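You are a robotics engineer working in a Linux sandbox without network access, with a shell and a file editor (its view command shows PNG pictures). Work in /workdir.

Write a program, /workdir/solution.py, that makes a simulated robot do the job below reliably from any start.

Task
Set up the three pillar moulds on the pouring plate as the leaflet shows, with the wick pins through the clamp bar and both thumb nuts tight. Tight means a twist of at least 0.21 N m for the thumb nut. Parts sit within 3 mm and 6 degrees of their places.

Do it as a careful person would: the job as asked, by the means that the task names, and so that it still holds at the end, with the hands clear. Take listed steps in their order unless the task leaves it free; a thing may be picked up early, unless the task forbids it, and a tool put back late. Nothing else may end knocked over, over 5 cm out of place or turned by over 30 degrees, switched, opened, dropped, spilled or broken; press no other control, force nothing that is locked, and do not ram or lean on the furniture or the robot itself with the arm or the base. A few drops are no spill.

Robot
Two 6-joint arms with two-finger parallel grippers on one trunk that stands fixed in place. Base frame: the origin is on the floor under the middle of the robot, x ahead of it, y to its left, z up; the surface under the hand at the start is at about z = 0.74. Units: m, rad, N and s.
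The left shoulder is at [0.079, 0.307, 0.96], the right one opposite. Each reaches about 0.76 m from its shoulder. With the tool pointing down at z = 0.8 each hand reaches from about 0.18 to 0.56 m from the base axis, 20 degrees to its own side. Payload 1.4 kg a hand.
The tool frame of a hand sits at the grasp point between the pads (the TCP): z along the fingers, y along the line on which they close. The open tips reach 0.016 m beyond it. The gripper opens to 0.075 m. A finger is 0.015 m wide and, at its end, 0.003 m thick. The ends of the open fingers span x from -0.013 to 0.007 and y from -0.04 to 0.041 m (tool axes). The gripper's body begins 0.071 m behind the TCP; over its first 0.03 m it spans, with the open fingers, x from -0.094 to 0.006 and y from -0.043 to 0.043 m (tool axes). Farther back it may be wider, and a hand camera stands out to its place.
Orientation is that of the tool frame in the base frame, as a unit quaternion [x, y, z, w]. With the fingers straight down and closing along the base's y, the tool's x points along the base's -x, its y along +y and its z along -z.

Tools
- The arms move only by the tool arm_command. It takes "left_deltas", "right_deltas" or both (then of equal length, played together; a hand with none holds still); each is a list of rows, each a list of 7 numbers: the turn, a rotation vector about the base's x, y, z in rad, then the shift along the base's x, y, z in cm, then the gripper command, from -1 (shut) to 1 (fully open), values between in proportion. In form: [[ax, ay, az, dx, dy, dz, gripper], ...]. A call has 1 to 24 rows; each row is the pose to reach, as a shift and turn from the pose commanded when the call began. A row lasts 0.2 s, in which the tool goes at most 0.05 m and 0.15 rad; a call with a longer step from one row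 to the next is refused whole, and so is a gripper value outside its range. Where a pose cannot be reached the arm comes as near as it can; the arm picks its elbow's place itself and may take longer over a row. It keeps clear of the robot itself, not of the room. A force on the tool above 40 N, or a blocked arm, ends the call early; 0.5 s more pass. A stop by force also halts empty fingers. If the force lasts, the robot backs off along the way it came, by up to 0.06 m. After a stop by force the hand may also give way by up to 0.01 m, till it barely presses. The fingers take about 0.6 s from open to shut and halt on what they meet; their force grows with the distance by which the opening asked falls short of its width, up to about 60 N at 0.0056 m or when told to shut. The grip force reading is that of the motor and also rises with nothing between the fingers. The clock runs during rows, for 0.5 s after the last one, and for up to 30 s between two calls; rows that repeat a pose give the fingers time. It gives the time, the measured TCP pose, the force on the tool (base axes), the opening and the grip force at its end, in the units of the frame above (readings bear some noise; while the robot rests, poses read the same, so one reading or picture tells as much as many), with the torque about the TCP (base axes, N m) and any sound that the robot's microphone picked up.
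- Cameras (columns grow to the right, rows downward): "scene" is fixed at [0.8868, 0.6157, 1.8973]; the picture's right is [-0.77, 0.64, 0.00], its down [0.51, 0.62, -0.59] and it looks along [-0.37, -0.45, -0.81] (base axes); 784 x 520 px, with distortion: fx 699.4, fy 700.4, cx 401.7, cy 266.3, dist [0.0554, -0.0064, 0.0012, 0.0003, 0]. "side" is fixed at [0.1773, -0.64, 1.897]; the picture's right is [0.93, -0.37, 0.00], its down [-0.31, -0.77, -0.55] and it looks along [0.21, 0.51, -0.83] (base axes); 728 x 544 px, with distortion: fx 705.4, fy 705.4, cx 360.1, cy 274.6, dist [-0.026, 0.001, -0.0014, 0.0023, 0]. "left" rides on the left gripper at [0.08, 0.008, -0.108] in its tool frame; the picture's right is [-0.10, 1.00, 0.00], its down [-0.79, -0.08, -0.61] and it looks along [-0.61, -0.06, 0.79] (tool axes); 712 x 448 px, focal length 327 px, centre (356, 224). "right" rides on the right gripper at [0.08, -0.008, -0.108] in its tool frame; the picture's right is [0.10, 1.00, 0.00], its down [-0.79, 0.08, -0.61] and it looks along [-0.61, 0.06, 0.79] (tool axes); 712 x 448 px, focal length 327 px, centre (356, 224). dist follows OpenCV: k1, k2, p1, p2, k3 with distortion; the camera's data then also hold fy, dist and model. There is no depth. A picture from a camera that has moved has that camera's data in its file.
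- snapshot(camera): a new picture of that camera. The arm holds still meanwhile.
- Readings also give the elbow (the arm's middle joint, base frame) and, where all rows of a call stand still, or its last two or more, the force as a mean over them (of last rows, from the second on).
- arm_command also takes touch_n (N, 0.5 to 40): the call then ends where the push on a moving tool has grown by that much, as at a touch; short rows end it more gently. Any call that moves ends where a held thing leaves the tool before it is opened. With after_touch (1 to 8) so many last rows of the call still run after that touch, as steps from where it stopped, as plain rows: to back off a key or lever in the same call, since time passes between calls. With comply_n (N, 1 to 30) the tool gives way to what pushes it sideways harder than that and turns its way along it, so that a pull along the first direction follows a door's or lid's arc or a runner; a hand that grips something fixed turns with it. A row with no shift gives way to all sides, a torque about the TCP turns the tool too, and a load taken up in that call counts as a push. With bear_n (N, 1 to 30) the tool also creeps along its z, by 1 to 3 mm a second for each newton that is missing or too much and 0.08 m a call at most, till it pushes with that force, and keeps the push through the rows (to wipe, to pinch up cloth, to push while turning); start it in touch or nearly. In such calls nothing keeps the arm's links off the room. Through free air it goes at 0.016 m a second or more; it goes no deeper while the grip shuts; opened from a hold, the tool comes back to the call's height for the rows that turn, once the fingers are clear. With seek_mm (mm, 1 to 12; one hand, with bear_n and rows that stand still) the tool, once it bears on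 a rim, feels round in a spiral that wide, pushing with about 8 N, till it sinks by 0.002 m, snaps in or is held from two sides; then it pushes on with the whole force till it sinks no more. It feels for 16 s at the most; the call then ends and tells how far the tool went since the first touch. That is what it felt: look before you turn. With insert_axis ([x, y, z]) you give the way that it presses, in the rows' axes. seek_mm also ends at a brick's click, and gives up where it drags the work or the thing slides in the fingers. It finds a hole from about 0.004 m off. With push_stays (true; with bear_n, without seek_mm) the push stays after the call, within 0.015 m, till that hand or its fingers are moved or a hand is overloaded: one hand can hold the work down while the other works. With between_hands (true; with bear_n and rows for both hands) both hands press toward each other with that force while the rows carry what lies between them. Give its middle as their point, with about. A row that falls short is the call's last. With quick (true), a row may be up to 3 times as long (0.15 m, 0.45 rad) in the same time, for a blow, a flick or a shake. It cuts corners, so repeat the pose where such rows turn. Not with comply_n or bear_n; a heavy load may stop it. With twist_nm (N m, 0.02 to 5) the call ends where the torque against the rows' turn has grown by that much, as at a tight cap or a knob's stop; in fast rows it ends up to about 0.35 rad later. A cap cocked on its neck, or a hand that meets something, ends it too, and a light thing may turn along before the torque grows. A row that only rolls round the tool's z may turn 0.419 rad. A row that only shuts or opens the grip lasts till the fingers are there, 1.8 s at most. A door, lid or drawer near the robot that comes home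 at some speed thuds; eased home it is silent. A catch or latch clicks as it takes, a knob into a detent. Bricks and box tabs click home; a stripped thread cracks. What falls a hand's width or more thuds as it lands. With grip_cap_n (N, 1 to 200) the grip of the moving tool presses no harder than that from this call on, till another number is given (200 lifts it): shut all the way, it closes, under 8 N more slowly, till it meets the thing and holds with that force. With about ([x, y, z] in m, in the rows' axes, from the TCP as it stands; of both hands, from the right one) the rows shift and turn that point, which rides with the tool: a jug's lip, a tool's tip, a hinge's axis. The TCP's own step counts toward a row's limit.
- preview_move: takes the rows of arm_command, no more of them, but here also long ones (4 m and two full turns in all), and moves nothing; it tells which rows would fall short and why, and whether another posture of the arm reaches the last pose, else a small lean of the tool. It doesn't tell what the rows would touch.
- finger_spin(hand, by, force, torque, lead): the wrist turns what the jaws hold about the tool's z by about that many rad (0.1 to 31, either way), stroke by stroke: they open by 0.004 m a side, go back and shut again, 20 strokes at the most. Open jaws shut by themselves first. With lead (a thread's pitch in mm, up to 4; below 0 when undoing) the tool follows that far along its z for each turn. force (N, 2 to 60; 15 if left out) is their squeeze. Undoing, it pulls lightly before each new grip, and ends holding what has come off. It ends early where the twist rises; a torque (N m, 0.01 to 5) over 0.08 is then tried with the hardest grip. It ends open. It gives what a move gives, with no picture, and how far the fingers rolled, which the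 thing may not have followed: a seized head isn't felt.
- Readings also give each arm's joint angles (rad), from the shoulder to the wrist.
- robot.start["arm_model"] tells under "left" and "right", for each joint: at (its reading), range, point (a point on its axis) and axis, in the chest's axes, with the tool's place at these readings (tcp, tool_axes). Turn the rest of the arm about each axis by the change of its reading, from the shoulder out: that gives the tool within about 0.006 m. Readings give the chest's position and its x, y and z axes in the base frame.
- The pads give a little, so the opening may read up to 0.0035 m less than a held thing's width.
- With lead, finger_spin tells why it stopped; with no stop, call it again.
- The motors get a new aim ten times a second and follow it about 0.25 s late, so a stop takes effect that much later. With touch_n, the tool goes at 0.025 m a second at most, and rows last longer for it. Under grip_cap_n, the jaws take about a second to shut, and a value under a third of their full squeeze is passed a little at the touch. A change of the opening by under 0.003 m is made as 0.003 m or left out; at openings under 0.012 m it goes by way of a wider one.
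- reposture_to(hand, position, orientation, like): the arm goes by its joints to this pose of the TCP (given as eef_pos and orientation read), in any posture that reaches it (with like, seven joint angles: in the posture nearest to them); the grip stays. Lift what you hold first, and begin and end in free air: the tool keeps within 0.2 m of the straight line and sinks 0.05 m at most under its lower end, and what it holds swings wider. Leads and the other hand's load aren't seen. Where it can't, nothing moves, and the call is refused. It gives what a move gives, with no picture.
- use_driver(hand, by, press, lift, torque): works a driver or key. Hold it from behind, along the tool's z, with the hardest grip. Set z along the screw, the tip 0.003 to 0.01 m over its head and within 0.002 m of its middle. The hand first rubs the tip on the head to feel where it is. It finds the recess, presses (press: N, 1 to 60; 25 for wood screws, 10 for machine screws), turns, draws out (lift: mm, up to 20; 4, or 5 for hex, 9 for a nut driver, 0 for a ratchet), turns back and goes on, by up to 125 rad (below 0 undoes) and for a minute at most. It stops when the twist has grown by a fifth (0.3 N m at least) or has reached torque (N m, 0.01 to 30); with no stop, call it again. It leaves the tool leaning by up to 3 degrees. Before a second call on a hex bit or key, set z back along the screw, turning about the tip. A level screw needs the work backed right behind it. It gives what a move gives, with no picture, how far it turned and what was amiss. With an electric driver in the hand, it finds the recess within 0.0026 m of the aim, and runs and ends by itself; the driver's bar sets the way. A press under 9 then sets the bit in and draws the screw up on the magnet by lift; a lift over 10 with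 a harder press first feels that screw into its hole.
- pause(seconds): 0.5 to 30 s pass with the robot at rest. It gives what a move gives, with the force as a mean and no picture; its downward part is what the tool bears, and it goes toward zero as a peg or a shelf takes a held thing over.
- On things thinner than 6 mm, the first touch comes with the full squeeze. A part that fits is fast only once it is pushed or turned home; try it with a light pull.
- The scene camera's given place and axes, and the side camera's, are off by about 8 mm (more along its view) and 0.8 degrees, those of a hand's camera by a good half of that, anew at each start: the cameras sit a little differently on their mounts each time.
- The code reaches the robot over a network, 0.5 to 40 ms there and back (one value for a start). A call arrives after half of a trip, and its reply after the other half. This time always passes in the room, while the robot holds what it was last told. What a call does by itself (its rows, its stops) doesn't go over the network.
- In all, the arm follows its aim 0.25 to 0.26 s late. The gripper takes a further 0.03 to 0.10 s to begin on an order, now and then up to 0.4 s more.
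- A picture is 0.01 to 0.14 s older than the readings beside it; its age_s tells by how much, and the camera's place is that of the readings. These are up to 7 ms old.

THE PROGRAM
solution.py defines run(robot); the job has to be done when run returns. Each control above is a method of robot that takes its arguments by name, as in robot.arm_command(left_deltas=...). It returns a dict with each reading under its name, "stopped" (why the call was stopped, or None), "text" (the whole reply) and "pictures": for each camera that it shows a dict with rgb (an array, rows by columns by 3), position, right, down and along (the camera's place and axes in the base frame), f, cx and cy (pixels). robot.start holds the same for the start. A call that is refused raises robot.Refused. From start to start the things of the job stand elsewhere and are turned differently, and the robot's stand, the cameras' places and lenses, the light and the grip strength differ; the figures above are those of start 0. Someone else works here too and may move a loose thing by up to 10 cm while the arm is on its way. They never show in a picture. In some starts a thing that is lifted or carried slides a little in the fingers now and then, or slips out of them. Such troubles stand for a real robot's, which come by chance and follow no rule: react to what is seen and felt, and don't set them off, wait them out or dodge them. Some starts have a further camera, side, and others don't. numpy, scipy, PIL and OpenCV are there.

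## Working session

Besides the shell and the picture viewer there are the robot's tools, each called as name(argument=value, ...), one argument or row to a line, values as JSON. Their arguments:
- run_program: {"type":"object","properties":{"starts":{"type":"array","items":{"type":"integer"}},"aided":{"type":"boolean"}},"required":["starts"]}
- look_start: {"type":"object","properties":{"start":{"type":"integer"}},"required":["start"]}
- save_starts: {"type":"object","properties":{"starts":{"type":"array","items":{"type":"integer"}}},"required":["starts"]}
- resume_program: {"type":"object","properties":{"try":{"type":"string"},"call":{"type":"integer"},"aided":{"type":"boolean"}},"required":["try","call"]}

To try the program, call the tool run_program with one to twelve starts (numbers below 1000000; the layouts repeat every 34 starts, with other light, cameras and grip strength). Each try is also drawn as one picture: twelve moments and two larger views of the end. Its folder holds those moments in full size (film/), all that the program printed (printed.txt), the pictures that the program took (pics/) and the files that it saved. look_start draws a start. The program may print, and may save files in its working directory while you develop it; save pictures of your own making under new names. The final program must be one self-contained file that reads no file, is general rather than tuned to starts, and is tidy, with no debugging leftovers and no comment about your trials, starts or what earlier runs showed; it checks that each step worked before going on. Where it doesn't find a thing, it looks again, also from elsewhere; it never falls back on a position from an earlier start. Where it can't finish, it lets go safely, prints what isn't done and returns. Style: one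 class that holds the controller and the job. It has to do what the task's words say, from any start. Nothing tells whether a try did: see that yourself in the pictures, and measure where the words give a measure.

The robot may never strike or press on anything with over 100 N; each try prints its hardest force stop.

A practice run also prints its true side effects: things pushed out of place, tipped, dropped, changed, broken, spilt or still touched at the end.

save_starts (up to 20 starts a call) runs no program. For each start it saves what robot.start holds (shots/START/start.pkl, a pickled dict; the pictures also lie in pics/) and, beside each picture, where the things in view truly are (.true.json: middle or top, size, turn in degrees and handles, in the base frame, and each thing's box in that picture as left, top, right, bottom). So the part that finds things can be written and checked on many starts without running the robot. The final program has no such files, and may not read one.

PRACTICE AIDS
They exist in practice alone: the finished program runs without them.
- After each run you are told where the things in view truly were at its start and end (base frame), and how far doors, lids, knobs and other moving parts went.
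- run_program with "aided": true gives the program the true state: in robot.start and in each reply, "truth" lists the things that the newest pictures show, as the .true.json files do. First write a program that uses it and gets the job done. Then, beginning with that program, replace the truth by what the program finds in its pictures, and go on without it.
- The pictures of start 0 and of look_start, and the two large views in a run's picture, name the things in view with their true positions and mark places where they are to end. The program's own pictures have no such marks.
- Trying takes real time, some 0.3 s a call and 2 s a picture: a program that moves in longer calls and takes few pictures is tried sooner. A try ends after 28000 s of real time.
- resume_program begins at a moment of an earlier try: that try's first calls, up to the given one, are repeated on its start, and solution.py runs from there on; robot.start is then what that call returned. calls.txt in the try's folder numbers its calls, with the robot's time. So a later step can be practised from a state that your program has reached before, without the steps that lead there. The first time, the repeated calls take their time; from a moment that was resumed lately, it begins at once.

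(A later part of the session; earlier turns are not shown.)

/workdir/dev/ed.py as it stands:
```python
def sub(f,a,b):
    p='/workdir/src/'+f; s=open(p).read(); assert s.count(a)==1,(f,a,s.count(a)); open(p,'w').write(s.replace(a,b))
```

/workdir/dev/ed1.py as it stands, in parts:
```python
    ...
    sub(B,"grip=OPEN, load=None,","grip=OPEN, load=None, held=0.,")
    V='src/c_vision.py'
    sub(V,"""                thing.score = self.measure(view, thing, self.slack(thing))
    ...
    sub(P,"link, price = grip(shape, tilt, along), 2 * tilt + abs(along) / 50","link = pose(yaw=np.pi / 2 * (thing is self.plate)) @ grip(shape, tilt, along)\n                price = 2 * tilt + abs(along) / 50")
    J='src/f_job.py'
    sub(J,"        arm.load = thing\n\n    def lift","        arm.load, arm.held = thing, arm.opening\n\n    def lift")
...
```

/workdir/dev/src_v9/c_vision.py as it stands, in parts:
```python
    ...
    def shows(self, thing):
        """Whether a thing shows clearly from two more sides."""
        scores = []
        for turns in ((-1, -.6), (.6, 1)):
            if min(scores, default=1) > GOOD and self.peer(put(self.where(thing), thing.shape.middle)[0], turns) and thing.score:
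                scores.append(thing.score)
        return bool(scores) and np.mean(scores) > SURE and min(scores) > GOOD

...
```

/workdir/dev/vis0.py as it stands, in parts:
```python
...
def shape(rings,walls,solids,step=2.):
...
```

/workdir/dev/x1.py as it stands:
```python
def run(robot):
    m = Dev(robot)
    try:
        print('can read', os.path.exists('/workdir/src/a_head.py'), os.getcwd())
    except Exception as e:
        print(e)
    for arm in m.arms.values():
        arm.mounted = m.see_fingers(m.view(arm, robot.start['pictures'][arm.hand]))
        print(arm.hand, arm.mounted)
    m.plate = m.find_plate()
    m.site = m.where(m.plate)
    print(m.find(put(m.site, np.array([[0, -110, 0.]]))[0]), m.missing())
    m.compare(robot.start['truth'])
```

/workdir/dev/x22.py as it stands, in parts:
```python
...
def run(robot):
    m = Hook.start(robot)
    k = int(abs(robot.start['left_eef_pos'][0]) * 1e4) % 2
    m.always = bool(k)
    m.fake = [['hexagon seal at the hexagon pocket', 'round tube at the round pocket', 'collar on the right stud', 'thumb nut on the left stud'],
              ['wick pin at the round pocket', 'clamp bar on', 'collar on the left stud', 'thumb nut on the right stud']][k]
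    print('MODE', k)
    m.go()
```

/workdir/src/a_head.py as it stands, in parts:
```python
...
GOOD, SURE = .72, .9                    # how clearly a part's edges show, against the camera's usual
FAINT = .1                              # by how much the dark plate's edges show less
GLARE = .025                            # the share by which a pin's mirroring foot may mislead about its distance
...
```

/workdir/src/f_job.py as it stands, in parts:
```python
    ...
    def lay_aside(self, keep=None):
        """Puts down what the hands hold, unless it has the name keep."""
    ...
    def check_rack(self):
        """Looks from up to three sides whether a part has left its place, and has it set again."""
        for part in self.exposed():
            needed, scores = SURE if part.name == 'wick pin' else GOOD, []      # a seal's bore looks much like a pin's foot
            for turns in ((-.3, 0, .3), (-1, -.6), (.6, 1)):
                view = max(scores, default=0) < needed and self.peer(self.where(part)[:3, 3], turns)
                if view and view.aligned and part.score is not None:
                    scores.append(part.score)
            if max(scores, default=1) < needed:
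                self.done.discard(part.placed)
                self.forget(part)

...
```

```bash
cd /workdir/dev && python3 - <<'E'
from ed import sub
sub('a_head.py', "FAINT = .1                              # by how much the dark plate's edges show less",
    "FAINT = .1                              # by how much the edges of the dark plate and the rubber seals may show less")
sub('c_vision.py', "np.mean(scores) > SURE and min(scores) > GOOD", "np.mean(scores) > SURE - FAINT * thing.shape.soft and min(scores) > GOOD")
sub('f_job.py', '''        """Looks from up to three sides whether a part has left its place, and has it set again."""
''', '''        """Looks with empty hands, from up to three sides, whether a part has left its place, and has it set again."""
        self.lay_aside()
''')
E
cd /workdir; sed -i "s/    k = int(abs(robot.start\['left_eef_pos'\]\[0\]) \* 1e4) % 2/    k = 0/" dev/x22.py; sed -i "s/'thumb nut on the left stud'\],/],/" dev/x22.py; tail -9 dev/x22.py; dev/mk.sh dev/x22.py; for s in 162 167; do grep -n "MODE\|TROUBLE\|FAKED\|FORGET" runs/070_start$s/log.txt | cut -c1-110; done
```

```text
def run(robot):
    m = Hook.start(robot)
    k = 0
    m.always = bool(k)
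    m.fake = [['hexagon seal at the hexagon pocket', 'round tube at the round pocket', 'collar on the right stud', ],
              ['wick pin at the round pocket', 'clamp bar on', 'collar on the left stud', 'thumb nut on the right stud']][k]
    print('MODE', k)
    m.go()
1:MODE 1
13:  FORGET round tube [459. 204. 751.] 0.21092750533530769
133:FAKED wick pin at the round pocket
141:  FORGET wick pin [495. 172. 775.] 0.5373852332202189
251: TROUBLE 353 618.0 RuntimeError('the round tube does not go home')
258:  FORGET wick pin [496. 172. 775.] 0.3463043646856738
324:FAKED clamp bar on
330:  FORGET clamp bar [496. 173. 860.] 0.38333416841150947
384:FAKED collar on the left stud
390:  FORGET collar [499. 304. 872.] None
485:FAKED thumb nut on the right stud
491:  FORGET thumb nut [495.  42. 888.] None
1:MODE 1
88:  FORGET square seal [489. 407. 751.] 0.18830245996904332
90:  FORGET square seal [489. 407. 751.] 0.18830245996904332
91: TROUBLE 92 175.1 RuntimeError('the square seal is not where it was')
132:FAKED wick pin at the round pocket
138:  FORGET wick pin [447. 178. 775.] 0.5962388038725498
263:FAKED clamp bar on
269:  FORGET clamp bar [448. 177. 860.] 0.32459231701668756
303:FAKED collar on the left stud
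309:  FORGET collar [448. 308. 872.] 0.4106138167291082
387:FAKED thumb nut on the right stud
393:  FORGET thumb nut [447.  47. 888.] 0.27106049318788
```

run_program(
  starts=[163,164,168,169],
  aided=true,
)

```text
start 163: the program ran to its end; ended at 1558 s after 841 calls; force stops 0; side effects: none; picture: runs/071_start163/film.png
truly, at the start (base frame, m): pouring plate middle [0.466, 0.055, 0.822], turned -91.0 degrees; hexagon seal middle [0.411, 0.286, 0.761], turned -91.0 degrees; wick pin middle [0.513, 0.374, 0.805], turned -91.0 degrees; hexagon mould tube middle [0.302, -0.172, 0.793], turned -91.0 degrees; round seal middle [0.311, 0.288, 0.761], turned -91.0 degrees; wick pin middle [0.413, 0.376, 0.805], turned -91.0 degrees; round mould tube middle [0.501, -0.176, 0.793], turned -91.0 degrees; square seal middle [0.511, 0.284, 0.761], turned -91.0 degrees; wick pin middle [0.313, 0.378, 0.805], turned -91.0 degrees; square mould tube middle [0.401, -0.174, 0.793], turned -91.0 degrees; clamp bar middle [0.339, 0.055, 0.757], turned -106.0 degrees; nylon collar middle [0.3, -0.262, 0.755], turned -91.0 degrees; nylon collar middle [0.365, -0.263, 0.755], turned -91.0 degrees; thumb nut middle [0.435, -0.264, 0.758], turned -91.0 degrees; thumb nut middle [0.505, -0.266, 0.758], turned -91.0 degrees; lavender pane middle [0.553, 0.57, 0.807], turned -90.0 degrees
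truly, at the end (base frame, m): pouring plate middle [0.466, 0.056, 0.822], turned -92.0 degrees; hexagon seal middle [0.468, 0.134, 0.773], turned -152.0 degrees; wick pin middle [0.463, -0.021, 0.829], turned -137.0 degrees; hexagon mould tube middle [0.468, 0.134, 0.817], turned -92.0 degrees; round seal middle [0.466, 0.056, 0.773], turned -58.0 degrees; wick pin middle [0.465, 0.056, 0.829], turned -140.0 degrees; round mould tube middle [0.465, 0.056, 0.817], turned -73.0 degrees; square seal middle [0.463, -0.022, 0.773], turned 178.0 degrees; wick pin middle [0.468, 0.134, 0.829], turned 138.0 degrees; square mould tube middle [0.463, -0.022, 0.817], turned -92.0 degrees; clamp bar middle [0.466, 0.056, 0.866], turned -92.0 degrees; nylon collar middle [0.47, 0.186, 0.876], turned -79.0 degrees; nylon collar middle [0.462, -0.074, 0.876], turned -68.0 degrees; thumb nut middle [0.469, 0.186, 0.888], turned -33.0 degrees; thumb nut middle [0.462, -0.074, 0.888], turned -97.0 degrees; lavender pane middle [0.553, 0.57, 0.807], turned -90.0 degrees
TROUBLE 56 the square seal is not where it was
TROUBLE 68 a part that was set does not show
TROUBLE 292 a part that was set does not show
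TROUBLE 435 a part that was set does not show

start 164: the program ran to its end; ended at 614 s after 322 calls; force stops 0; side effects: none; picture: runs/071_start164/film.png
truly, at the start (base frame, m): pouring plate middle [0.508, 0.08, 0.822], turned -90.0 degrees; hexagon seal middle [0.448, 0.31, 0.761], turned -90.0 degrees; wick pin middle [0.548, 0.4, 0.805], turned -90.0 degrees; hexagon mould tube middle [0.348, -0.15, 0.793], turned -90.0 degrees; round seal middle [0.348, 0.31, 0.761], turned -90.0 degrees; wick pin middle [0.448, 0.4, 0.805], turned -90.0 degrees; round mould tube middle [0.548, -0.15, 0.793], turned -90.0 degrees; square seal middle [0.548, 0.31, 0.761], turned -90.0 degrees; wick pin middle [0.348, 0.4, 0.805], turned -90.0 degrees; square mould tube middle [0.448, -0.15, 0.793], turned -90.0 degrees; clamp bar middle [0.358, 0.08, 0.757], turned -90.0 degrees; nylon collar middle [0.348, -0.24, 0.755], turned -90.0 degrees; nylon collar middle [0.413, -0.24, 0.755], turned -90.0 degrees; thumb nut middle [0.483, -0.24, 0.758], turned -90.0 degrees; thumb nut middle [0.553, -0.24, 0.758], turned -90.0 degrees; lavender pane middle [0.603, 0.57, 0.807], turned -90.0 degrees
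truly, at the end (base frame, m): pouring plate middle [0.508, 0.08, 0.822], turned -90.0 degrees; hexagon seal middle [0.508, 0.158, 0.773], turned -151.0 degrees; wick pin middle [0.508, 0.002, 0.829], turned -130.0 degrees; hexagon mould tube middle [0.508, 0.158, 0.817], turned 29.0 degrees; round seal middle [0.507, 0.08, 0.773], turned -132.0 degrees; wick pin middle [0.508, 0.079, 0.829], turned -130.0 degrees; round mould tube middle [0.548, -0.15, 0.793], turned -90.0 degrees; square seal middle [0.508, 0.002, 0.773], turned -91.0 degrees; wick pin middle [0.507, 0.158, 0.829], turned -159.0 degrees; square mould tube middle [0.508, 0.002, 0.817], turned -91.0 degrees; clamp bar middle [0.415, 0.079, 0.757], turned -90.0 degrees; nylon collar middle [0.348, -0.24, 0.755], turned -90.0 degrees; nylon collar middle [0.413, -0.24, 0.755], turned -90.0 degrees; thumb nut middle [0.483, -0.24, 0.758], turned -90.0 degrees; thumb nut middle [0.553, -0.24, 0.758], turned -90.0 degrees; lavender pane middle [0.603, 0.57, 0.807], turned -90.0 degrees
TROUBLE 61 a part that was set does not show
TROUBLE 96 the hexagon seal is not where it was
TROUBLE 289 a part that was set does not show
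TROUBLE 321 the round tube is out of reach
TROUBLE 321 the round tube is out of reach
TROUBLE 321 the round tube is out of reach
TROUBLE 321 the round tube is out of reach
TROUBLE 321 the round tube is out of reach
TROUBLE 321 the round tube is out of reach
FAILED round tube at the round pocket the round tube is out of reach

start 168: the program ran to its end; ended at 1339 s after 756 calls; force stops 0; side effects: none; picture: runs/071_start168/film.png
truly, at the start (base frame, m): pouring plate middle [0.508, 0.28, 0.822], turned -90.0 degrees; hexagon seal middle [0.448, 0.51, 0.761], turned -90.0 degrees; wick pin middle [0.548, 0.6, 0.805], turned -90.0 degrees; hexagon mould tube middle [0.348, 0.05, 0.793], turned -90.0 degrees; round seal middle [0.348, 0.51, 0.761], turned -90.0 degrees; wick pin middle [0.448, 0.6, 0.805], turned -90.0 degrees; round mould tube middle [0.548, 0.05, 0.793], turned -90.0 degrees; square seal middle [0.548, 0.51, 0.761], turned -90.0 degrees; wick pin middle [0.348, 0.6, 0.805], turned -90.0 degrees; square mould tube middle [0.448, 0.05, 0.793], turned -90.0 degrees; clamp bar middle [0.358, 0.28, 0.757], turned -90.0 degrees; nylon collar middle [0.348, -0.04, 0.755], turned -90.0 degrees; nylon collar middle [0.413, -0.04, 0.755], turned -90.0 degrees; thumb nut middle [0.483, -0.04, 0.758], turned -90.0 degrees; thumb nut middle [0.553, -0.04, 0.758], turned -90.0 degrees; pillar mould work board middle [0.448, 0.28, 0.745], turned -90.0 degrees
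truly, at the end (base frame, m): pouring plate middle [0.493, 0.28, 0.822], turned -90.0 degrees; hexagon seal middle [0.494, 0.358, 0.773], turned -90.0 degrees; wick pin middle [0.494, 0.202, 0.829], turned -140.0 degrees; hexagon mould tube middle [0.494, 0.358, 0.817], turned -91.0 degrees; round seal middle [0.493, 0.28, 0.773], turned 29.0 degrees; wick pin middle [0.493, 0.28, 0.829], turned -125.0 degrees; round mould tube middle [0.493, 0.28, 0.817], turned -72.0 degrees; square seal middle [0.494, 0.202, 0.773], turned -91.0 degrees; wick pin middle [0.494, 0.359, 0.829], turned 179.0 degrees; square mould tube middle [0.493, 0.203, 0.817], turned -91.0 degrees; clamp bar middle [0.493, 0.279, 0.866], turned -90.0 degrees; nylon collar middle [0.494, 0.41, 0.876], turned -40.0 degrees; nylon collar middle [0.493, 0.15, 0.876], turned -63.0 degrees; thumb nut middle [0.494, 0.41, 0.888], turned -33.0 degrees; thumb nut middle [0.493, 0.15, 0.888], turned -69.0 degrees; pillar mould work board middle [0.448, 0.28, 0.745], turned -90.0 degrees
TROUBLE 48 the round seal is not where it was
TROUBLE 84 the round seal slipped out of the fingers
TROUBLE 105 a part that was set does not show
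TROUBLE 329 a part that was set does not show
TROUBLE 474 a part that was set does not show

start 169: the program ran to its end; ended at 1243 s after 688 calls; force stops 0; side effects: none; picture: runs/071_start169/film.png
truly, at the start (base frame, m): pouring plate middle [0.464, 0.23, 0.822], turned -91.0 degrees; hexagon seal middle [0.409, 0.461, 0.761], turned -91.0 degrees; wick pin middle [0.51, 0.549, 0.805], turned -91.0 degrees; hexagon mould tube middle [0.3, 0.003, 0.793], turned -91.0 degrees; round seal middle [0.309, 0.463, 0.761], turned -91.0 degrees; wick pin middle [0.41, 0.551, 0.805], turned -91.0 degrees; round mould tube middle [0.5, -0.001, 0.793], turned -91.0 degrees; square seal middle [0.509, 0.459, 0.761], turned -91.0 degrees; wick pin middle [0.31, 0.553, 0.805], turned -91.0 degrees; square mould tube middle [0.4, 0.001, 0.793], turned -91.0 degrees; clamp bar middle [0.314, 0.233, 0.757], turned -91.0 degrees; nylon collar middle [0.298, -0.087, 0.755], turned -91.0 degrees; nylon collar middle [0.363, -0.088, 0.755], turned -91.0 degrees; thumb nut middle [0.433, -0.09, 0.758], turned -91.0 degrees; thumb nut middle [0.503, -0.091, 0.758], turned -91.0 degrees; pillar mould work board middle [0.404, 0.231, 0.745], turned -91.0 degrees
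truly, at the end (base frame, m): pouring plate middle [0.463, 0.231, 0.822], turned -91.0 degrees; hexagon seal middle [0.465, 0.309, 0.773], turned -152.0 degrees; wick pin middle [0.461, 0.153, 0.829], turned -141.0 degrees; hexagon mould tube middle [0.465, 0.309, 0.817], turned -152.0 degrees; round seal middle [0.463, 0.23, 0.773], turned -147.0 degrees; wick pin middle [0.463, 0.231, 0.829], turned 133.0 degrees; round mould tube middle [0.463, 0.231, 0.817], turned -79.0 degrees; square seal middle [0.461, 0.153, 0.773], turned -92.0 degrees; wick pin middle [0.465, 0.308, 0.829], turned -162.0 degrees; square mould tube middle [0.462, 0.153, 0.817], turned 177.0 degrees; clamp bar middle [0.464, 0.231, 0.866], turned -91.0 degrees; nylon collar middle [0.467, 0.36, 0.877], turned -4.0 degrees; nylon collar middle [0.461, 0.101, 0.876], turned -80.0 degrees; thumb nut middle [0.466, 0.361, 0.888], turned -20.0 degrees; thumb nut middle [0.46, 0.101, 0.888], turned -44.0 degrees; pillar mould work board middle [0.404, 0.231, 0.745], turned -91.0 degrees
TROUBLE 75 a part that was set does not show
TROUBLE 279 a part that was set does not show
TROUBLE 409 a part that was set does not show
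TROUBLE 434 the collar is not where it was
```

```bash
cd /workdir && ls src dev | head -100 && wc -l src/*.py && tail -40 runs/071_start164/log.txt | cut -c1-220
```

```text
dev:
armcls.txt
base.py
clean_054.py
clean_060.py
cmp0.pkl
cmp1.pkl
crop.py
e2.py
e3.py
e4.py
e5.py
e6.py
e7.py
e8.py
ed.py
ed1.py
ed30.py
ed31.py
ed32.py
eef.json
ends.py
fa.py
fake.py
fake_out.txt
fallen.pkl
fb.py
fc.py
fd.py
feas.py
finds0.pkl
finds1.pkl
fing.pkl
fing.py
free.py
fs.py
g1.py
g10.py
g11.py
g12.py
g13.py
g14.py
g15.py
g16.py
g17.py
g18.py
g2.py
g3.py
g4.py
g5.py
g6.py
g7.py
g8.py
g8b.py
g9.py
held.py
hook.py
ins.py
j1.py
j2.py
j3.py
kin.py
lk.py
ln.py
mk.sh
mont.py
mv.py
o1.py
o1.txt
o2.txt
p1.py
phantom.pkl
phantom.py
pl.py
pr.py
probe.py
pull.py
pullcost.py
q1.py
q2.py
q3.py
resume.txt
sc.py
sd.py
se.py
sheet.py
src_v1
src_v2
src_v3
src_v4
src_v5
src_v6
src_v7
src_v8
src_v9
t1.py
t10.py
t11.py
t12.py
t2.py
   345 src/a_head.py
   159 src/b_belief.py
   463 src/c_vision.py
   191 src/d_motion.py
    83 src/e_plan.py
   411 src/f_job.py
   216 src/z_dev.py
  1868 total
  look 289 left t=529.5 [-0.2 -0.2  0.7] [ 0.1 -0.2  0.1] ppl1.10 cba1.21 wpi0.98 rtu0.24 stu1.13 0.4  slid [ 0.4 -0.   0.1] [-0.  -0.1 -0.2]
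 TROUBLE 289 529.5 RuntimeError('a part that was set does not show')
CHECK ['round tube at the round pocket', 'square tube at the square pocket', 'hexagon tube at the hexagon pocket']
  look 291 left t=533.6 [ 0.3 -1.3  0.8] [-0.2 -0.  -0.1] ppl0.92 cba1.17 rtu0.40 stu1.00 0.4  slid [ 0.1  0.  -0.2] [-0.  0. -0.]
  look 297 left t=541.5 [-0.8  0.8 -0.5] [-0.1 -0.1  0.1] ppl0.84 cba1.15 rtu0.33 stu1.00 0.4 
   cmp clamp bar [408.4  76.7 757.1] [-6.6 -2.3  0.1] -90.2 -90.0 tilt 0 rel [  0.5 -93.    6. ]
  look 299 left t=546.2 [0.  0.3 0.9] [ 0.  -0.  -0.2] ppl1.05 cba1.14 wpi1.21 wpi0.56 rtu0.31 stu1.06 htu1.10 0.5 
  look 301 left t=549.6 [-0.3  0.1  1.5] [ 0.2 -0.  -0. ] ppl1.03 cba1.15 wpi0.99 wpi0.76 rtu0.24 stu1.07 htu1.11 0.4 
  look 303 left t=554.3 [1.1 1.1 1.7] [-0.   0.   0.2] ppl1.02 wpi0.93 rtu0.26 stu1.05 htu1.09 0.6 
  FORGET round tube [500.  77. 775.] 0.25536983735026314
  look 305 left t=558.0 [0.3 1.2 2. ] [0.1 0.1 0.1] ppl1.01 cba1.11 wpi1.09 rse0.96 wpi0.85 stu1.08 htu1.14 0.4 
  look 307 left t=561.1 [ 0.2 -0.1  0.2] [-0.1 -0.  -0.1] ppl1.01 cba1.11 wpi1.03 rse0.92 wpi0.69 stu1.07 htu1.09 hse0.89 0.7 
  look 309 left t=564.1 [0.1 0.8 1.2] [ 0.1 -0.   0.2] ppl1.00 cba1.12 wpi1.00 rse0.92 wpi0.83 stu1.09 htu1.10 0.9 
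  finds [] 114
  fallen [] 121
  look 311 left t=575.2 [ 0.  -0.5  0.2] [ 0.1  0.1 -0.1] ppl1.01 cba1.12 wpi1.02 rse0.97 wpi0.74 stu1.05 htu1.09 0.6 
  finds [] 122
  fallen [('round tube', 0.58, [-114.0, 12.0, 16.0], 90), ('round tube', 0.51, [-114.0, -23.0, 24.0], 90), ('round tube', 0.49, [-101.0, 40.0, 49.0], 46), ('round tube', 0.48, [-114.0, -24.0, 29.0], 90)] 130
  look 313 left t=586.0 [-0.4 -0.7  0.4] [ 0.2 -0.  -0.1] ppl1.08 cba1.15 wpi0.91 rse0.98 wpi0.69 htu1.10 rtu0.90 0.5 
  look 315 left t=590.8 [0.5 1.4 0.9] [-0.   0.1 -0. ] ppl0.95 wpi0.99 rse0.96 wpi0.73 stu1.17 htu1.12 hse1.01 0.7 
  confirmed round tube 102
   cmp round tube [522.9 188.2 758.6] [-25.1 338.2 -34.4] -179.2 -90.0 tilt 0 rel [230.2  38.8  42. ]
CHECK ['wick pin at the round pocket', 'square tube at the square pocket', 'hexagon tube at the hexagon pocket']
  look 317 left t=595.0 [0.6 1.7 1. ] [0.  0.1 0.1] ppl1.05 cba1.13 wpi1.05 rse0.98 wpi0.51 stu1.04 htu1.10 0.9 
  look 319 left t=598.0 [0.8 1.3 1.6] [0.  0.1 0.2] ppl1.01 cba1.13 wpi1.04 rse0.91 wpi0.70 stu1.06 htu1.11 0.6 
  look 321 left t=601.3 [-0.2  0.   0.7] [-0.  -0.  -0.1] ppl1.00 cba1.10 wpi1.00 rse0.97 wpi0.66 stu1.06 htu1.11 hse0.89 rtu0.73 0.7 
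STEP 10 round tube at the round pocket
 TROUBLE 321 601.3 RuntimeError('the round tube is out of reach')
STEP 10 round tube at the round pocket
 TROUBLE 321 601.3 RuntimeError('the round tube is out of reach')
STEP 10 round tube at the round pocket
 TROUBLE 321 601.3 RuntimeError('the round tube is out of reach')
STEP 10 round tube at the round pocket
 TROUBLE 321 601.3 RuntimeError('the round tube is out of reach')
STEP 10 round tube at the round pocket
 TROUBLE 321 601.3 RuntimeError('the round tube is out of reach')
STEP 10 round tube at the round pocket
 TROUBLE 321 601.3 RuntimeError('the round tube is out of reach')
FAILED round tube at the round pocket the round tube is out of reach
let go None 614.0
```

```bash
cd /workdir && cat src/f_job.py
```

```text
    # ---- Handling ----

    def sight(self, arm, thing):
        """Takes a picture that has to show a thing."""
        self.look(arm)
        if not seen(thing) and thing.placed:
            self.shaken = True
        elif not seen(thing):
            self.forget(thing)
        require(seen(thing), f'the {thing.name} is not where it was')

    def approach(self, thing, plan):
        """Brings an open hand to its hold on a part, with two looks on the way."""
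        arm, shape = plan.arm, thing.shape

        def target(back):
            return self.where(thing) @ plan.turn @ plan.link @ pose([0, 0, -back])

        require(plan.cost < np.inf, f'the {thing.name} is out of reach')
        arm.grip = min(shape.width + 30, OPEN)
        require(self.reach(arm, target(BACK)), f'the way to the {thing.name} is blocked')
        self.sight(arm, thing)
        require(not self.lost, 'something has been moved')
        arm.grip = plan.opening
        self.glide(arm, target(16))
        self.sight(arm, thing)
        require(not self.lost, 'something has been moved')
        require(self.settle(arm, target(0), PAD[None], .7), f'the hand does not get round the {thing.name}')

    def grasp(self, thing, plan):
        """Grips a part and lifts it."""
        arm, shape = plan.arm, thing.shape
        self.approach(thing, plan)
        self.jaws(arm, 0, grip_cap_n=10 if shape.soft else 200 if shape.radius > 100 else 40)
        if not (.6 * shape.width if shape.soft else max(shape.width - 4.5, .5)) < arm.opening < shape.width + 2.5:
            self.jaws(arm, plan.opening)
            self.back_off(arm)
            self.forget(thing)
            raise RuntimeError(f'the grip on the {thing.name} failed')
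        ideal = inv(plan.link)
        off = gap(ideal, inv(self.where(arm.tool)) @ self.where(thing) @ plan.turn) * [1, 0, 1, 0, 1, 0]
        self.reset(thing, moved(ideal, off), arm.tool, 0)
        self.P[thing.block, thing.block] = self.slack(thing) / 2
        arm.load, arm.held = thing, arm.opening
        self.lift(arm)

    def lift(self, arm):
        """Raises the held part clear of the board or of all that stands on the plate, and lets go where it is stuck."""
        thing, rise = arm.load, 20
        W, T = self.where(thing), self.where(arm.tool)
        if not self.vacant(W[None, :3, 3], 0)[0]:
            way = SEATS[kind(thing.name)]
            rise = np.clip(BOARD + way.height + way.over - W[2, 3], 5, 120)
        for height in sorted({min(rise, 20), rise}):
            goal = shifted(T, [0, 0, height])
            if self.glide(arm, goal, pace=8, free=False) and gap(self.where(arm.tool), goal)[2] > 13:
                self.release(arm, inv(self.where(self.plate)) @ self.where(thing), self.plate, spread(2, 3, 2, 2))
                raise RuntimeError(f'the {thing.name} is stuck')

    def release(self, arm, T, parent, covariance):
        """Lets go of the held part, which then lies at T in the parent's frame, backs away and looks at it."""
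        self.drive(arm, [arm.q], free=False)
        thing, arm.load = arm.load, None
        thing.shape = self.kit[thing.name]
        self.reset(thing, T, parent, covariance)
        self.jaws(arm, thing.shape.width + 6)
        self.back_off(arm)
        self.sight(arm, thing)

    def back_off(self, arm):
        return any(self.glide(arm, self.where(arm.tool) @ pose([0, 0, -back]), pace=12) for back in (BACK, 50, 30, 15))

    def put_down(self, arm, W):
        """Sets the held part on the board at the pose W."""
        thing = arm.load
        turn = self.setting(arm, W, 20)
        require(turn is not None and self.reach(arm, shifted(W @ turn @ inv(thing.T), [0, 0, 20])),
                f'the {thing.name} cannot be put down')
        self.look(arm)
        T = W @ turn @ inv(thing.T)
        self.glide(arm, T, pace=4, free=False)
        self.press(arm, T, thing.T[:3, 3], 4)
        W = moved(toppled(thing.shape, W) @ turn, gap(W @ turn, self.where(thing)) * [1, 1, 0, 0, 0, 1])
        self.release(arm, W, None, self.resting(4, 4, W))

    def shift(self, thing, spots, fit=lambda W: True):
        """Takes a part to the first of the poses on the board that a hand gets to and that is fit for what follows."""
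        grips = self.grips(thing, self.where(thing), ANY_TILT, 9)[:24]
        for W in spots if grips else ():
            plan = self.plan(thing, grips, W, 20, 8)
            if plan.cost < np.inf and fit(toppled(thing.shape, W)):
                self.grasp(thing, plan)
                return self.put_down(plan.arm, W)
        raise RuntimeError(f'the {thing.name} is out of reach')

    def lay_aside(self, keep=None):
        """Puts down what the hands hold, unless it has the name keep."""
        for arm in self.arms.values():
            thing = arm.load
            if thing is not None and thing.name != keep:
                W = next((W for W in self.spots(thing, self.where(thing)[:3, 3]) if self.setting(arm, W, 20) is not None), None)
                require(W is not None, f'there is no room to put the {thing.name} down')
                self.put_down(arm, W)

    def fetch(self, name, seat, over):
        """Picks up a part with a hand that also gets to its seat, by way of other places on the board if need be."""
        def plan_from(W):
            return self.plan(thing, self.grips(thing, W), self.where(self.plate) @ seat, over)

        def helps(W):
            return plan_from(W).cost < np.inf if W[2, 2] > .9 else self.grips(thing, W, -TILTS[4:6])

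        for _ in range(4):
            for thing in self.loose(name):
                plan = plan_from(self.where(thing))
                if plan.cost < np.inf:
                    self.grasp(thing, plan)
                    return plan.arm
            self.shift(thing, self.spots(thing, (self.where(self.plate) @ seat)[:3, 3]), helps)
        raise RuntimeError(f'the {name} is out of reach')

    def short_of(self, thing, seat):
        """The shift and turn by which a part is off its seat on the plate."""
        return gap(self.where(self.plate) @ seat, self.where(thing))

    def insert(self, arm, seat, way):
        """Sets the held part into its seat, a pose in the plate's frame, and lets go of it."""
        thing = arm.load
        turn = self.setting(arm, self.where(self.plate) @ seat, way.over)
        if turn is None:
            self.lay_aside()
            raise RuntimeError(f'the {thing.name} has to be taken anew')
        seat = seat @ turn

        def target(height, aside=0):
            """The tool's pose with the part at a height over its seat; after each miss a little to another side."""
            side = min(thing.tries, 1) * np.array([np.cos(2.4 * thing.tries), np.sin(2.4 * thing.tries)])
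            return self.where(self.plate) @ pose([0, aside, 0]) @ seat @ pose([*side, height]) @ inv(thing.T)

        def sight_rack():
            aligned = self.look(arm).aligned
            rack = [t for t in self.things if (t.placed or t is self.plate) and t.score is not None]
            self.plate.astray = not aligned or bool(rack) and not any(map(seen, rack))
            require(not self.plate.astray, 'the plate is not where it was')

        def goes_home():
            for catch in way.catches:
                if way.feel:
                    self.press(arm, target(catch), thing.T[:3, 3], 1.5, way.feel * DEG)
                self.glide(arm, target(max(catch - 11, -1)), pace=3, free=False)
                self.P[self.plate.block, self.plate.block] += spread(.3, 0, 0, .1)
                if catch > 12 and self.short_of(thing, seat)[2] > catch - 5.5:
                    return False
            if catch > 12:
                self.glide(arm, target(-1), pace=3, free=False)
            if way.force:
                self.press(arm, target(-1), thing.T[:3, 3], way.force, way.rock * (2.5 if thing.shape.sides else 8) * DEG)
            self.look(arm)
            return self.short_of(thing, seat)[2] < way.short

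        entry = way.catches[0]
        require(self.reach(arm, target(way.over, way.aside)), 'the way to the plate is blocked')
        sight_rack()
        self.shaken = not self.checked and any(part.score is not None and not seen(part) for part in self.exposed())
        require(not self.shaken, 'a part that was set does not show')
        if thing.shape.flips:
            for height, aside in ((way.over, way.aside), (way.over, 0), (entry + 14, 0)):
                require(self.glide(arm, target(height, aside)), f'the {thing.name} does not get over its wick pin')
            sight_rack()
        for _ in range(3):
            self.glide(arm, target(entry + 5), pace=5)
            sight_rack()
            self.settle(arm, target(entry + 2.5), put(thing.T, thing.shape.feet), .6)
            if goes_home():
                break
            thing.tries += 1
            self.lift(arm)
        else:
            self.shaken = True
            self.lay_aside()
            raise RuntimeError(f'the {thing.name} does not go home')
        above = pose([0, 0, max(self.short_of(thing, seat)[2] - 1.5, 0)])
        self.release(arm, seat @ above, self.plate, spread(.7, 1.2, 1.5, 1.5))
        off = self.short_of(thing, seat)
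        require(np.linalg.norm(off[:2]) < 3.2 and -3.5 < off[2] < way.short + 1 and np.linalg.norm(off[3:5]) < way.lean * DEG,
                f'the {thing.name} does not sit in its place')
        return thing

    # ---- The nuts ----

    def twist_felt(self, arm, nut):
        """The torque with which the hand at rest turns a nut clockwise."""
        lever = (self.where(arm.tool) - self.where(nut))[:3, 3] / 1000
        return self.reply[arm.hand + '_wrist_torque'][2] + np.cross(lever, self.reply[arm.hand + '_ft_force'])[2]

    def around(self, nut, swing, yaws):
        """The tool's poses on a nut at some headings."""
        return np.array([pose(self.where(nut)[:3, 3] - [0, 0, .5], yaw=yaw) @ swing.link for yaw in yaws])

    def stroke(self, nut, swing, torque):
        """Turns the gripped nut through one swing, once it is snug in small steps. Returns whether it took the torque."""
        arm, yaw, step = swing.arm, swing.yaws[0], FINE
        for _ in range(60):
            turn = min(step if nut.snug else np.pi, yaw - swing.yaws[-1])
            if turn < DEG:
                break
            yaws = np.linspace(yaw, yaw - turn, 2 + int(turn / STEP - .01))[1:]
            through = self.drive(arm, self.joints_for(arm, self.around(nut, swing, yaws), arm.q)[0], free=False,
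                                 **({'twist_nm': SNUG} if turn > FINE else {}))
            require(arm.opening > nut.shape.width - 4, 'the thumb nut slipped out of the grip')
            felt, low = self.twist_felt(arm, nut), nut.T[2, 3] < CLAMPED + 2
            yaw = yaws[-1] if through else yaw + gap(self.around(nut, swing, [yaw])[0], self.where(arm.tool))[5]
            nut.snug |= low and (felt > SNUG or not through)
            if low and felt > torque:
                return True
            step = FINE if felt > .12 or not through else min(2 * step, 4 * STEP)
        return False

    def screw(self, nut, torque, height=-np.inf):
        """Turns a nut down, stroke by stroke, till it takes the torque or is at the height."""
        swing = self.swing(self.where(nut)[:3, 3])
        require(swing.value > -np.inf, 'a thumb nut is out of reach')
        arm = swing.arm
        arm.grip = nut.shape.width + 12
        require(self.reach(arm, self.around(nut, swing, swing.yaws)[0] @ pose([0, 0, -30])), 'the way to a thumb nut is blocked')
        for _ in range(45):
            self.P[nut.block, nut.block] += spread(0, .6, 0, 0)
            self.sight(arm, nut)
            if nut.T[2, 3] < height:
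                break
            require(self.settle(arm, self.around(nut, swing, swing.yaws)[0], PAD[None], 1.2), 'the hand does not get round a thumb nut')
            self.jaws(arm, 0, grip_cap_n=200 if nut.snug else 40)
            try:
                done = self.stroke(nut, swing, torque)
            finally:
                self.jaws(arm, nut.shape.width + 11)
            if done:
                break
            self.drive(arm, self.joints_for(arm, self.around(nut, swing, swing.yaws[-3::-2]), arm.q)[0], quick=True)
        else:
            raise RuntimeError('a thumb nut does not come tight')
        self.back_off(arm)
        self.sight(arm, nut)

    # ---- The job ----

    def survey(self):
        for arm in self.arms.values():
            arm.mounted = arm.mounted or self.see_fingers(self.view(arm, self.robot.start['pictures'][arm.hand]))
        self.plate = self.plate or self.find_plate()
        self.site = self.where(self.plate)
        self.find(put(self.site, LANE)[0], fallen=False)

    def pull(self, arm, link, W):
        """Pulls the hooked plate to the pose W, harder each time, with a force square to the fingers so that they stay down."""
        toward = -W[:3, 1]
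        goal = shifted(W @ link, 8 * toward)
        try:
            for force in np.arange(6, 20, 1.5):
                self.glide(arm, goal, pace=4, free=False, wrench=np.r_[force * goal[:3, 0], 0, 0, 0])
                if gap(self.where(arm.tool), goal)[:3] @ toward < 5:
                    break
        finally:
            self.reset(self.plate, shifted(W, gap(goal, self.where(arm.tool))[:3] * [1, 1, 0]), None, self.resting(10, 5))
            self.plate.astray = True
        self.drive(arm, [arm.q], free=False)

    def draw_plate(self):
        """Draws the plate nearer by its rear edge, where it stands too far off for setting the bar on."""
        self.lay_aside()
        bar, way = self.loose('clamp bar')[0], SEATS['bar']

        def cost(pull):
            W = self.where(self.plate) @ pose([0, 5 - pull, 0])
            return self.plan(bar, self.grips(bar, W @ pose([0, -115, 0])), W @ pose([0, 0, way.height]), way.over).cost + pull / 40

        if cost(0) < np.inf:
            return
        W = self.where(self.plate) @ pose([0, -min(range(12, 73, 4), key=cost), 0])
        slab, front = carried(W, self.plate.shape.bodies[0][0]), self.site[:3, 3] - 150 * self.site[:3, 1]
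        for thing in self.things:
            if thing is not self.plate and apart([slab], [put(self.where(thing), thing.shape.cloud)]) < 15:
                self.shift(thing, [W @ pose([0, -115, 0])] if thing is bar else self.spots(thing, front))
        plan = self.plan(self.plate, self.grips(self.plate, self.where(self.plate)), W, 0)
        self.approach(self.plate, plan)
        self.pull(plan.arm, plan.link, W)
        self.withdraw()
        self.catch_up()
        require(cost(5) < np.inf, 'the plate stands too far off')

    def depth(self, thing):
        """How far back on the board a thing lies. Those in front are taken first, so that the others can be carried low."""
        return -np.inf if thing.parent is not None else (inv(self.site) @ self.where(thing))[1, 3]

    def loose(self, name):
        """The parts of a kind that are not yet in place; where there are none, it searches for them."""
        if name in self.missing() and all(t.placed for t in self.things if t.name == name):
            self.find(put(self.site, LANE)[0])
        things = sorted((t for t in self.things if t.name == name and not t.placed), key=self.depth)
        require(things, f'no {name} is to be seen')
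        return things

    def mount(self, name, x, what):
        """Puts a part in its place, at x along the plate."""
        way = SEATS[kind(name)]
        under = [t for t in self.things if t.placed and t.shape.soft and abs(t.T[0, 3] - x) < 5]
        seat = under[0].T @ pose([0, 0, 12]) if way.height == 24 else pose([x, 0, way.height])
        self.lay_aside(keep=name if self.mishaps < 3 else None)
        arm = next((arm for arm in self.arms.values() if arm.load is not None), None) or self.fetch(name, seat, way.over)
        thing = self.insert(arm, seat, way)
        height = thing.T[2, 3] if name == 'thumb nut' else seat[2, 3]
        self.reset(thing, pose([*seat[:2, 3], height], yaw=heading(thing.T)), self.plate, spread(.2, .05, .05, .5))
        thing.placed = what

    def tighten(self, x, *limits):
        self.screw(min((t for t in self.things if t.name == 'thumb nut'), key=lambda t: abs(t.T[0, 3] - x)), *limits)

    def steps(self):
        """The steps that are left, in the leaflet's order: what each achieves, and the step."""
        def first(name):
            return min((self.depth(t) for t in self.things if t.name == name), default=0)

        mounts = [(part.format(form), POCKETS[form][2], f'{part.format(form)} at the {form} pocket')
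                  for part in ('{} seal', 'wick pin', '{} tube') for form in sorted(POCKETS, key=lambda form: first(part.format(form)))]
        mounts.append(('clamp bar', 0, 'clamp bar on'))
        mounts += [(part, x, f'{part} on the {side} stud') for part in ('collar', 'thumb nut') for side, x in zip(HANDS, STUDS)]
        left, right = STUDS
        steps = [('parts found', self.survey), ('plate within reach', self.draw_plate),
                 *((what, partial(self.mount, name, x, what)) for name, x, what in mounts),
                 ('left nut run down', partial(self.tighten, left, SNUG, CLAMPED + 1.1)),
                 ('right nut run down', partial(self.tighten, right, SNUG)),
                 ('left nut tight', partial(self.tighten, left, TIGHT)),
                 ('right nut tight', partial(self.tighten, right, TIGHT)),
                 ('left nut checked', partial(self.tighten, left, TIGHT))]
        return [(what, step) for what, step in steps if what not in self.done]

    def advance(self):
        what, step = self.steps()[0]
        step()
        self.done.add(what)
        self.checked = False

    def withdraw(self):
        """Takes the hands straight away from whatever they are near."""
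        for arm in self.arms.values():
            if self.room([self.where(arm.tool)], arm.opening, arm.load, self.surroundings(arm.load))[0] < 15:
                self.back_off(arm) if arm.load is None else self.lift(arm)

    def exposed(self):
        """The parts that are set, but not yet kept in their places by later ones."""
        placed = [t for t in self.things if t.placed]
        return [part for part in placed if not any(covers(upper, part) for upper in placed)]

    def check_rack(self):
        """Looks with empty hands, from up to three sides, whether a part has left its place, and has it set again."""
        self.lay_aside()
        for part in self.exposed():
            needed, scores = SURE if part.name == 'wick pin' else GOOD, []      # a seal's bore looks much like a pin's foot
            for turns in ((-.3, 0, .3), (-1, -.6), (.6, 1)):
                view = max(scores, default=0) < needed and self.peer(self.where(part)[:3, 3], turns)
                if view and view.aligned and part.score is not None:
                    scores.append(part.score)
            if max(scores, default=1) < needed:
                self.done.discard(part.placed)
                self.forget(part)

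    def catch_up(self):
        """Finds again what has left its place."""
        if self.plate is not None and self.plate.astray:
            self.find_plate_again()
        while self.lost or self.shaken:
            if self.lost:
                near, self.lost = self.lost[-1], []
                self.find(near)
            else:
                self.check_rack()
                self.shaken, self.checked = bool(self.lost), True

    def attempt(self, step):
        """Does a step, and after a mishap does it again from a fresh look. Returns the last mishap if it stays undone."""
        trouble = None
        for self.mishaps in range(7):
            try:
                if trouble:
                    self.withdraw()
                self.catch_up()
                return step()
            except (RuntimeError, self.robot.Refused) as error:
                trouble = error
        return trouble

    def let_go(self):
        self.withdraw()
        self.lay_aside()
        for arm in self.arms.values():
            require(self.park(arm), 'an arm cannot get clear')

    def run(self):
        trouble = None
        while self.steps() and not trouble:
            trouble = self.attempt(self.advance)
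        if trouble:
            print(f'Stopped, as {trouble}. Not done:', '; '.join(what for what, _ in self.steps()))
        trouble = self.attempt(self.let_go)
        if trouble:
            print(f'The hands are not clear, as {trouble}.')


def run(robot):
    MouldRack(robot).run()
```

```bash
cd /workdir && cat src/e_plan.py && sed -n 1,216p src/z_dev.py | grep -n "def load" -A25
```

```text
    # ---- Planning ----

    def strain(self, arm, poses):
        """How awkward tool poses are for an arm; infinite where it can't take them."""
        q, leeway = self.joints_for(arm, poses)
        cost = np.exp(-leeway / .15).sum(-1) + .08 * q[..., 5] ** 2 + .4 * (q[..., 4] - np.pi / 2) ** 2
        hand = put(self.forward(arm, q)[0], gripper(OPEN).cloud)
        clear = (hand @ TRUNK[:, :3].T - TRUNK[:, 3]).max(-1).min(-1)
        return np.where((leeway.min(-1) > (.06 if arm.load is None else .03)) & (clear > 6), cost + np.exp(-np.abs(clear) / 10), np.inf)

    def stance(self, arm, thing, W, link, rise, opening, margin=.3):
        """The best way for a hand to stand at a part's pose W: its cost, and the turn of the part that goes with it.

        link: the tool's pose in the part's frame. The hand also has to get rise above that and to back away, with a margin.
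        At the part itself the fingers may graze what is near, if they hold it already or after mishaps.
        """
        turns = alike(thing.shape)
        turns = turns[(W @ turns @ link)[:, 2, 2] < -.25]       # the fingers point downward
        if not len(turns):
            return np.inf, None
        at = W @ turns @ link
        poses = np.array([at, shifted(at, [0, 0, rise]), at @ pose([0, 0, -BACK / 2]), at @ pose([0, 0, -BACK])])
        costs, best = self.strain(arm, poses.reshape(-1, 4, 4)).reshape(4, -1).max(0), (np.inf, None)
        around = self.surroundings(thing)
        for k in np.argsort(costs):
            if costs[k] >= best[0]:
                break
            room = self.room(poses[:, k], opening, None, around)
            if room[0] > (.3 - min(self.mishaps, 2.3) if arm.load is None else -2) and room[1:].min() > margin:
                best = min(best, (costs[k] + .1 * max(0, 8 - room.min()), turns[k]), key=lambda b: b[0])
        return best

    def setting(self, arm, W, rise):
        """The turn with which the held part is best set down at the pose W, or None where it cannot be."""
        return self.stance(arm, arm.load, W, inv(arm.load.T), rise, arm.load.shape.width + 6)[1]

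    def grips(self, thing, source, tilts=TILTS, spare=18):
        """The ways in which a hand can take a part at a pose, the best first; after repeated mishaps, in a shuffled order."""
        shape, grips = thing.shape, []
        opening = min(shape.width + (8 if shape.soft else spare), OPEN)
        for tilt, hold, arm in product(tilts, shape.holds, self.arms.values()):
            link = hold @ grip(shape, tilt)
            cost, turn = self.stance(arm, thing, source, link, 20, opening)
            if turn is not None and apart(gripper(opening).faces, [put(inv(link), shape.cloud)]) > 1:
                cost += 2 * abs(tilt) + np.hypot(hold[0, 3], hold[2, 3]) / 50 + self.dice.uniform(0, max(self.mishaps - 1, 0))
                grips.append(Record(cost=cost, arm=arm, link=link, turn=turn, opening=opening))
        return sorted(grips, key=lambda each: each.cost)

    def plan(self, thing, grips, goal, rise, margin=.3):
        """The best of the grips with which a part can also be set down at a pose."""
        best = Record(cost=np.inf)
        for each in grips:
            if each.cost < best.cost:
                cost = each.cost + self.stance(each.arm, thing, goal, each.link, rise, thing.shape.width + 6, margin)[0]
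                best = Record(**{**vars(each), 'cost': cost}) if cost < best.cost else best
        return best

    def spots(self, thing, near):
        """Poses on the board where a part would have room, the nearest to a point first; at last, leaning toward the robot."""
        shape, places = thing.shape, put(self.site, np.mgrid[-330:331:30, -180:61:30, :1].reshape(3, -1).T) * [1, 1, 0] + [0, 0, BOARD]
        stages = [([lying(shape, yaw * DEG, lean, np.pi / 2) for yaw in (180, 150, 210, 120, 240, 90, 270)], 12) for lean in shape.stages]
        for rests, margin in ([pose(yaw=heading(self.site))], 30), *stages:
            for place, rest in product(places[np.argsort(np.linalg.norm(places - near, axis=1))], rests):
                cloud = put(shifted(rest, place), shape.cloud)
                if self.vacant(cloud, margin, thing).all() and np.abs(put(inv(self.site), cloud)[:, 0]).max() < 360:
                    yield shifted(rest, place)

    def swing(self, point):
        """The hand, its grip and the clockwise run of headings with which a nut at a point is best turned."""
        best = Record(value=-np.inf)
        for arm in self.arms.values():
            yaws = np.arctan2(*(point - arm.points[0])[1::-1]) - np.arange(-20, 21) * STEP
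            for tilt in TILTS:
                link = grip(self.kit['thumb nut'], tilt)
                poses = np.array([pose(point, yaw=yaw) @ link for yaw in yaws])
                costs = np.maximum(self.strain(arm, poses), self.strain(arm, poses @ pose([0, 0, -30])))
                for count in (4, 8, 12, 16, 20):
                    worst = np.lib.stride_tricks.sliding_window_view(costs, count + 1).max(1)
                    value = 1.5 * np.log(count) - worst.min() - 2 * tilt
                    if value > best.value:
                        best = Record(value=value, arm=arm, link=link, yaws=yaws[worst.argmin():][:count + 1])
        return best
97:    def load(cls, name, robot=None):
98-        m = cls.__new__(cls)
99-        m.__dict__.update(pickle.load(open(name, 'rb')))
100-        m.robot, m.kit, m.mishaps, m.checked = robot, kit(), 0, False
101-        for a in m.arms.values():
102-            a.fits = getattr(a, 'fits', 30)
103-        if 'picture' in m.__dict__:
104-            m.shot = m.__dict__.pop('picture')
105-        for t in m.nodes:
106-            if hasattr(t, 'shape'):
107-                t.tries, t.trust = getattr(t, 'tries', 0), getattr(t, 'trust', 1.)
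108-                t.shape = t.shape or m.kit[t.name]
109-                t.shape.flips, t.shape.leans, t.shape.stages = m.kit[t.name].flips, m.kit[t.name].leans, m.kit[t.name].stages
110-        if not hasattr(m, 'done'):
111-            m.done, m.shaken = {'parts found', 'plate within reach'}, False
112-            for t in m.things:
113-                if t.placed:
114-                    x = t.T[0, 3]
115-                    t.placed = 'clamp bar on' if t.name == 'clamp bar' else f"{t.name} on the {HANDS[int(x > 0)]} stud" if abs(x) > 100 else f"{t.name} at the {list(POCKETS)[round(x / 78) + 1]} pocket"
116-                    m.done.add(t.placed)
117-        return m
118-
119-    @classmethod
120-    def start(cls, robot):
121-        if robot.start.get('time_s', 0) == 0 and 'arm_model' in robot.start:
122-            m = cls(robot)
```

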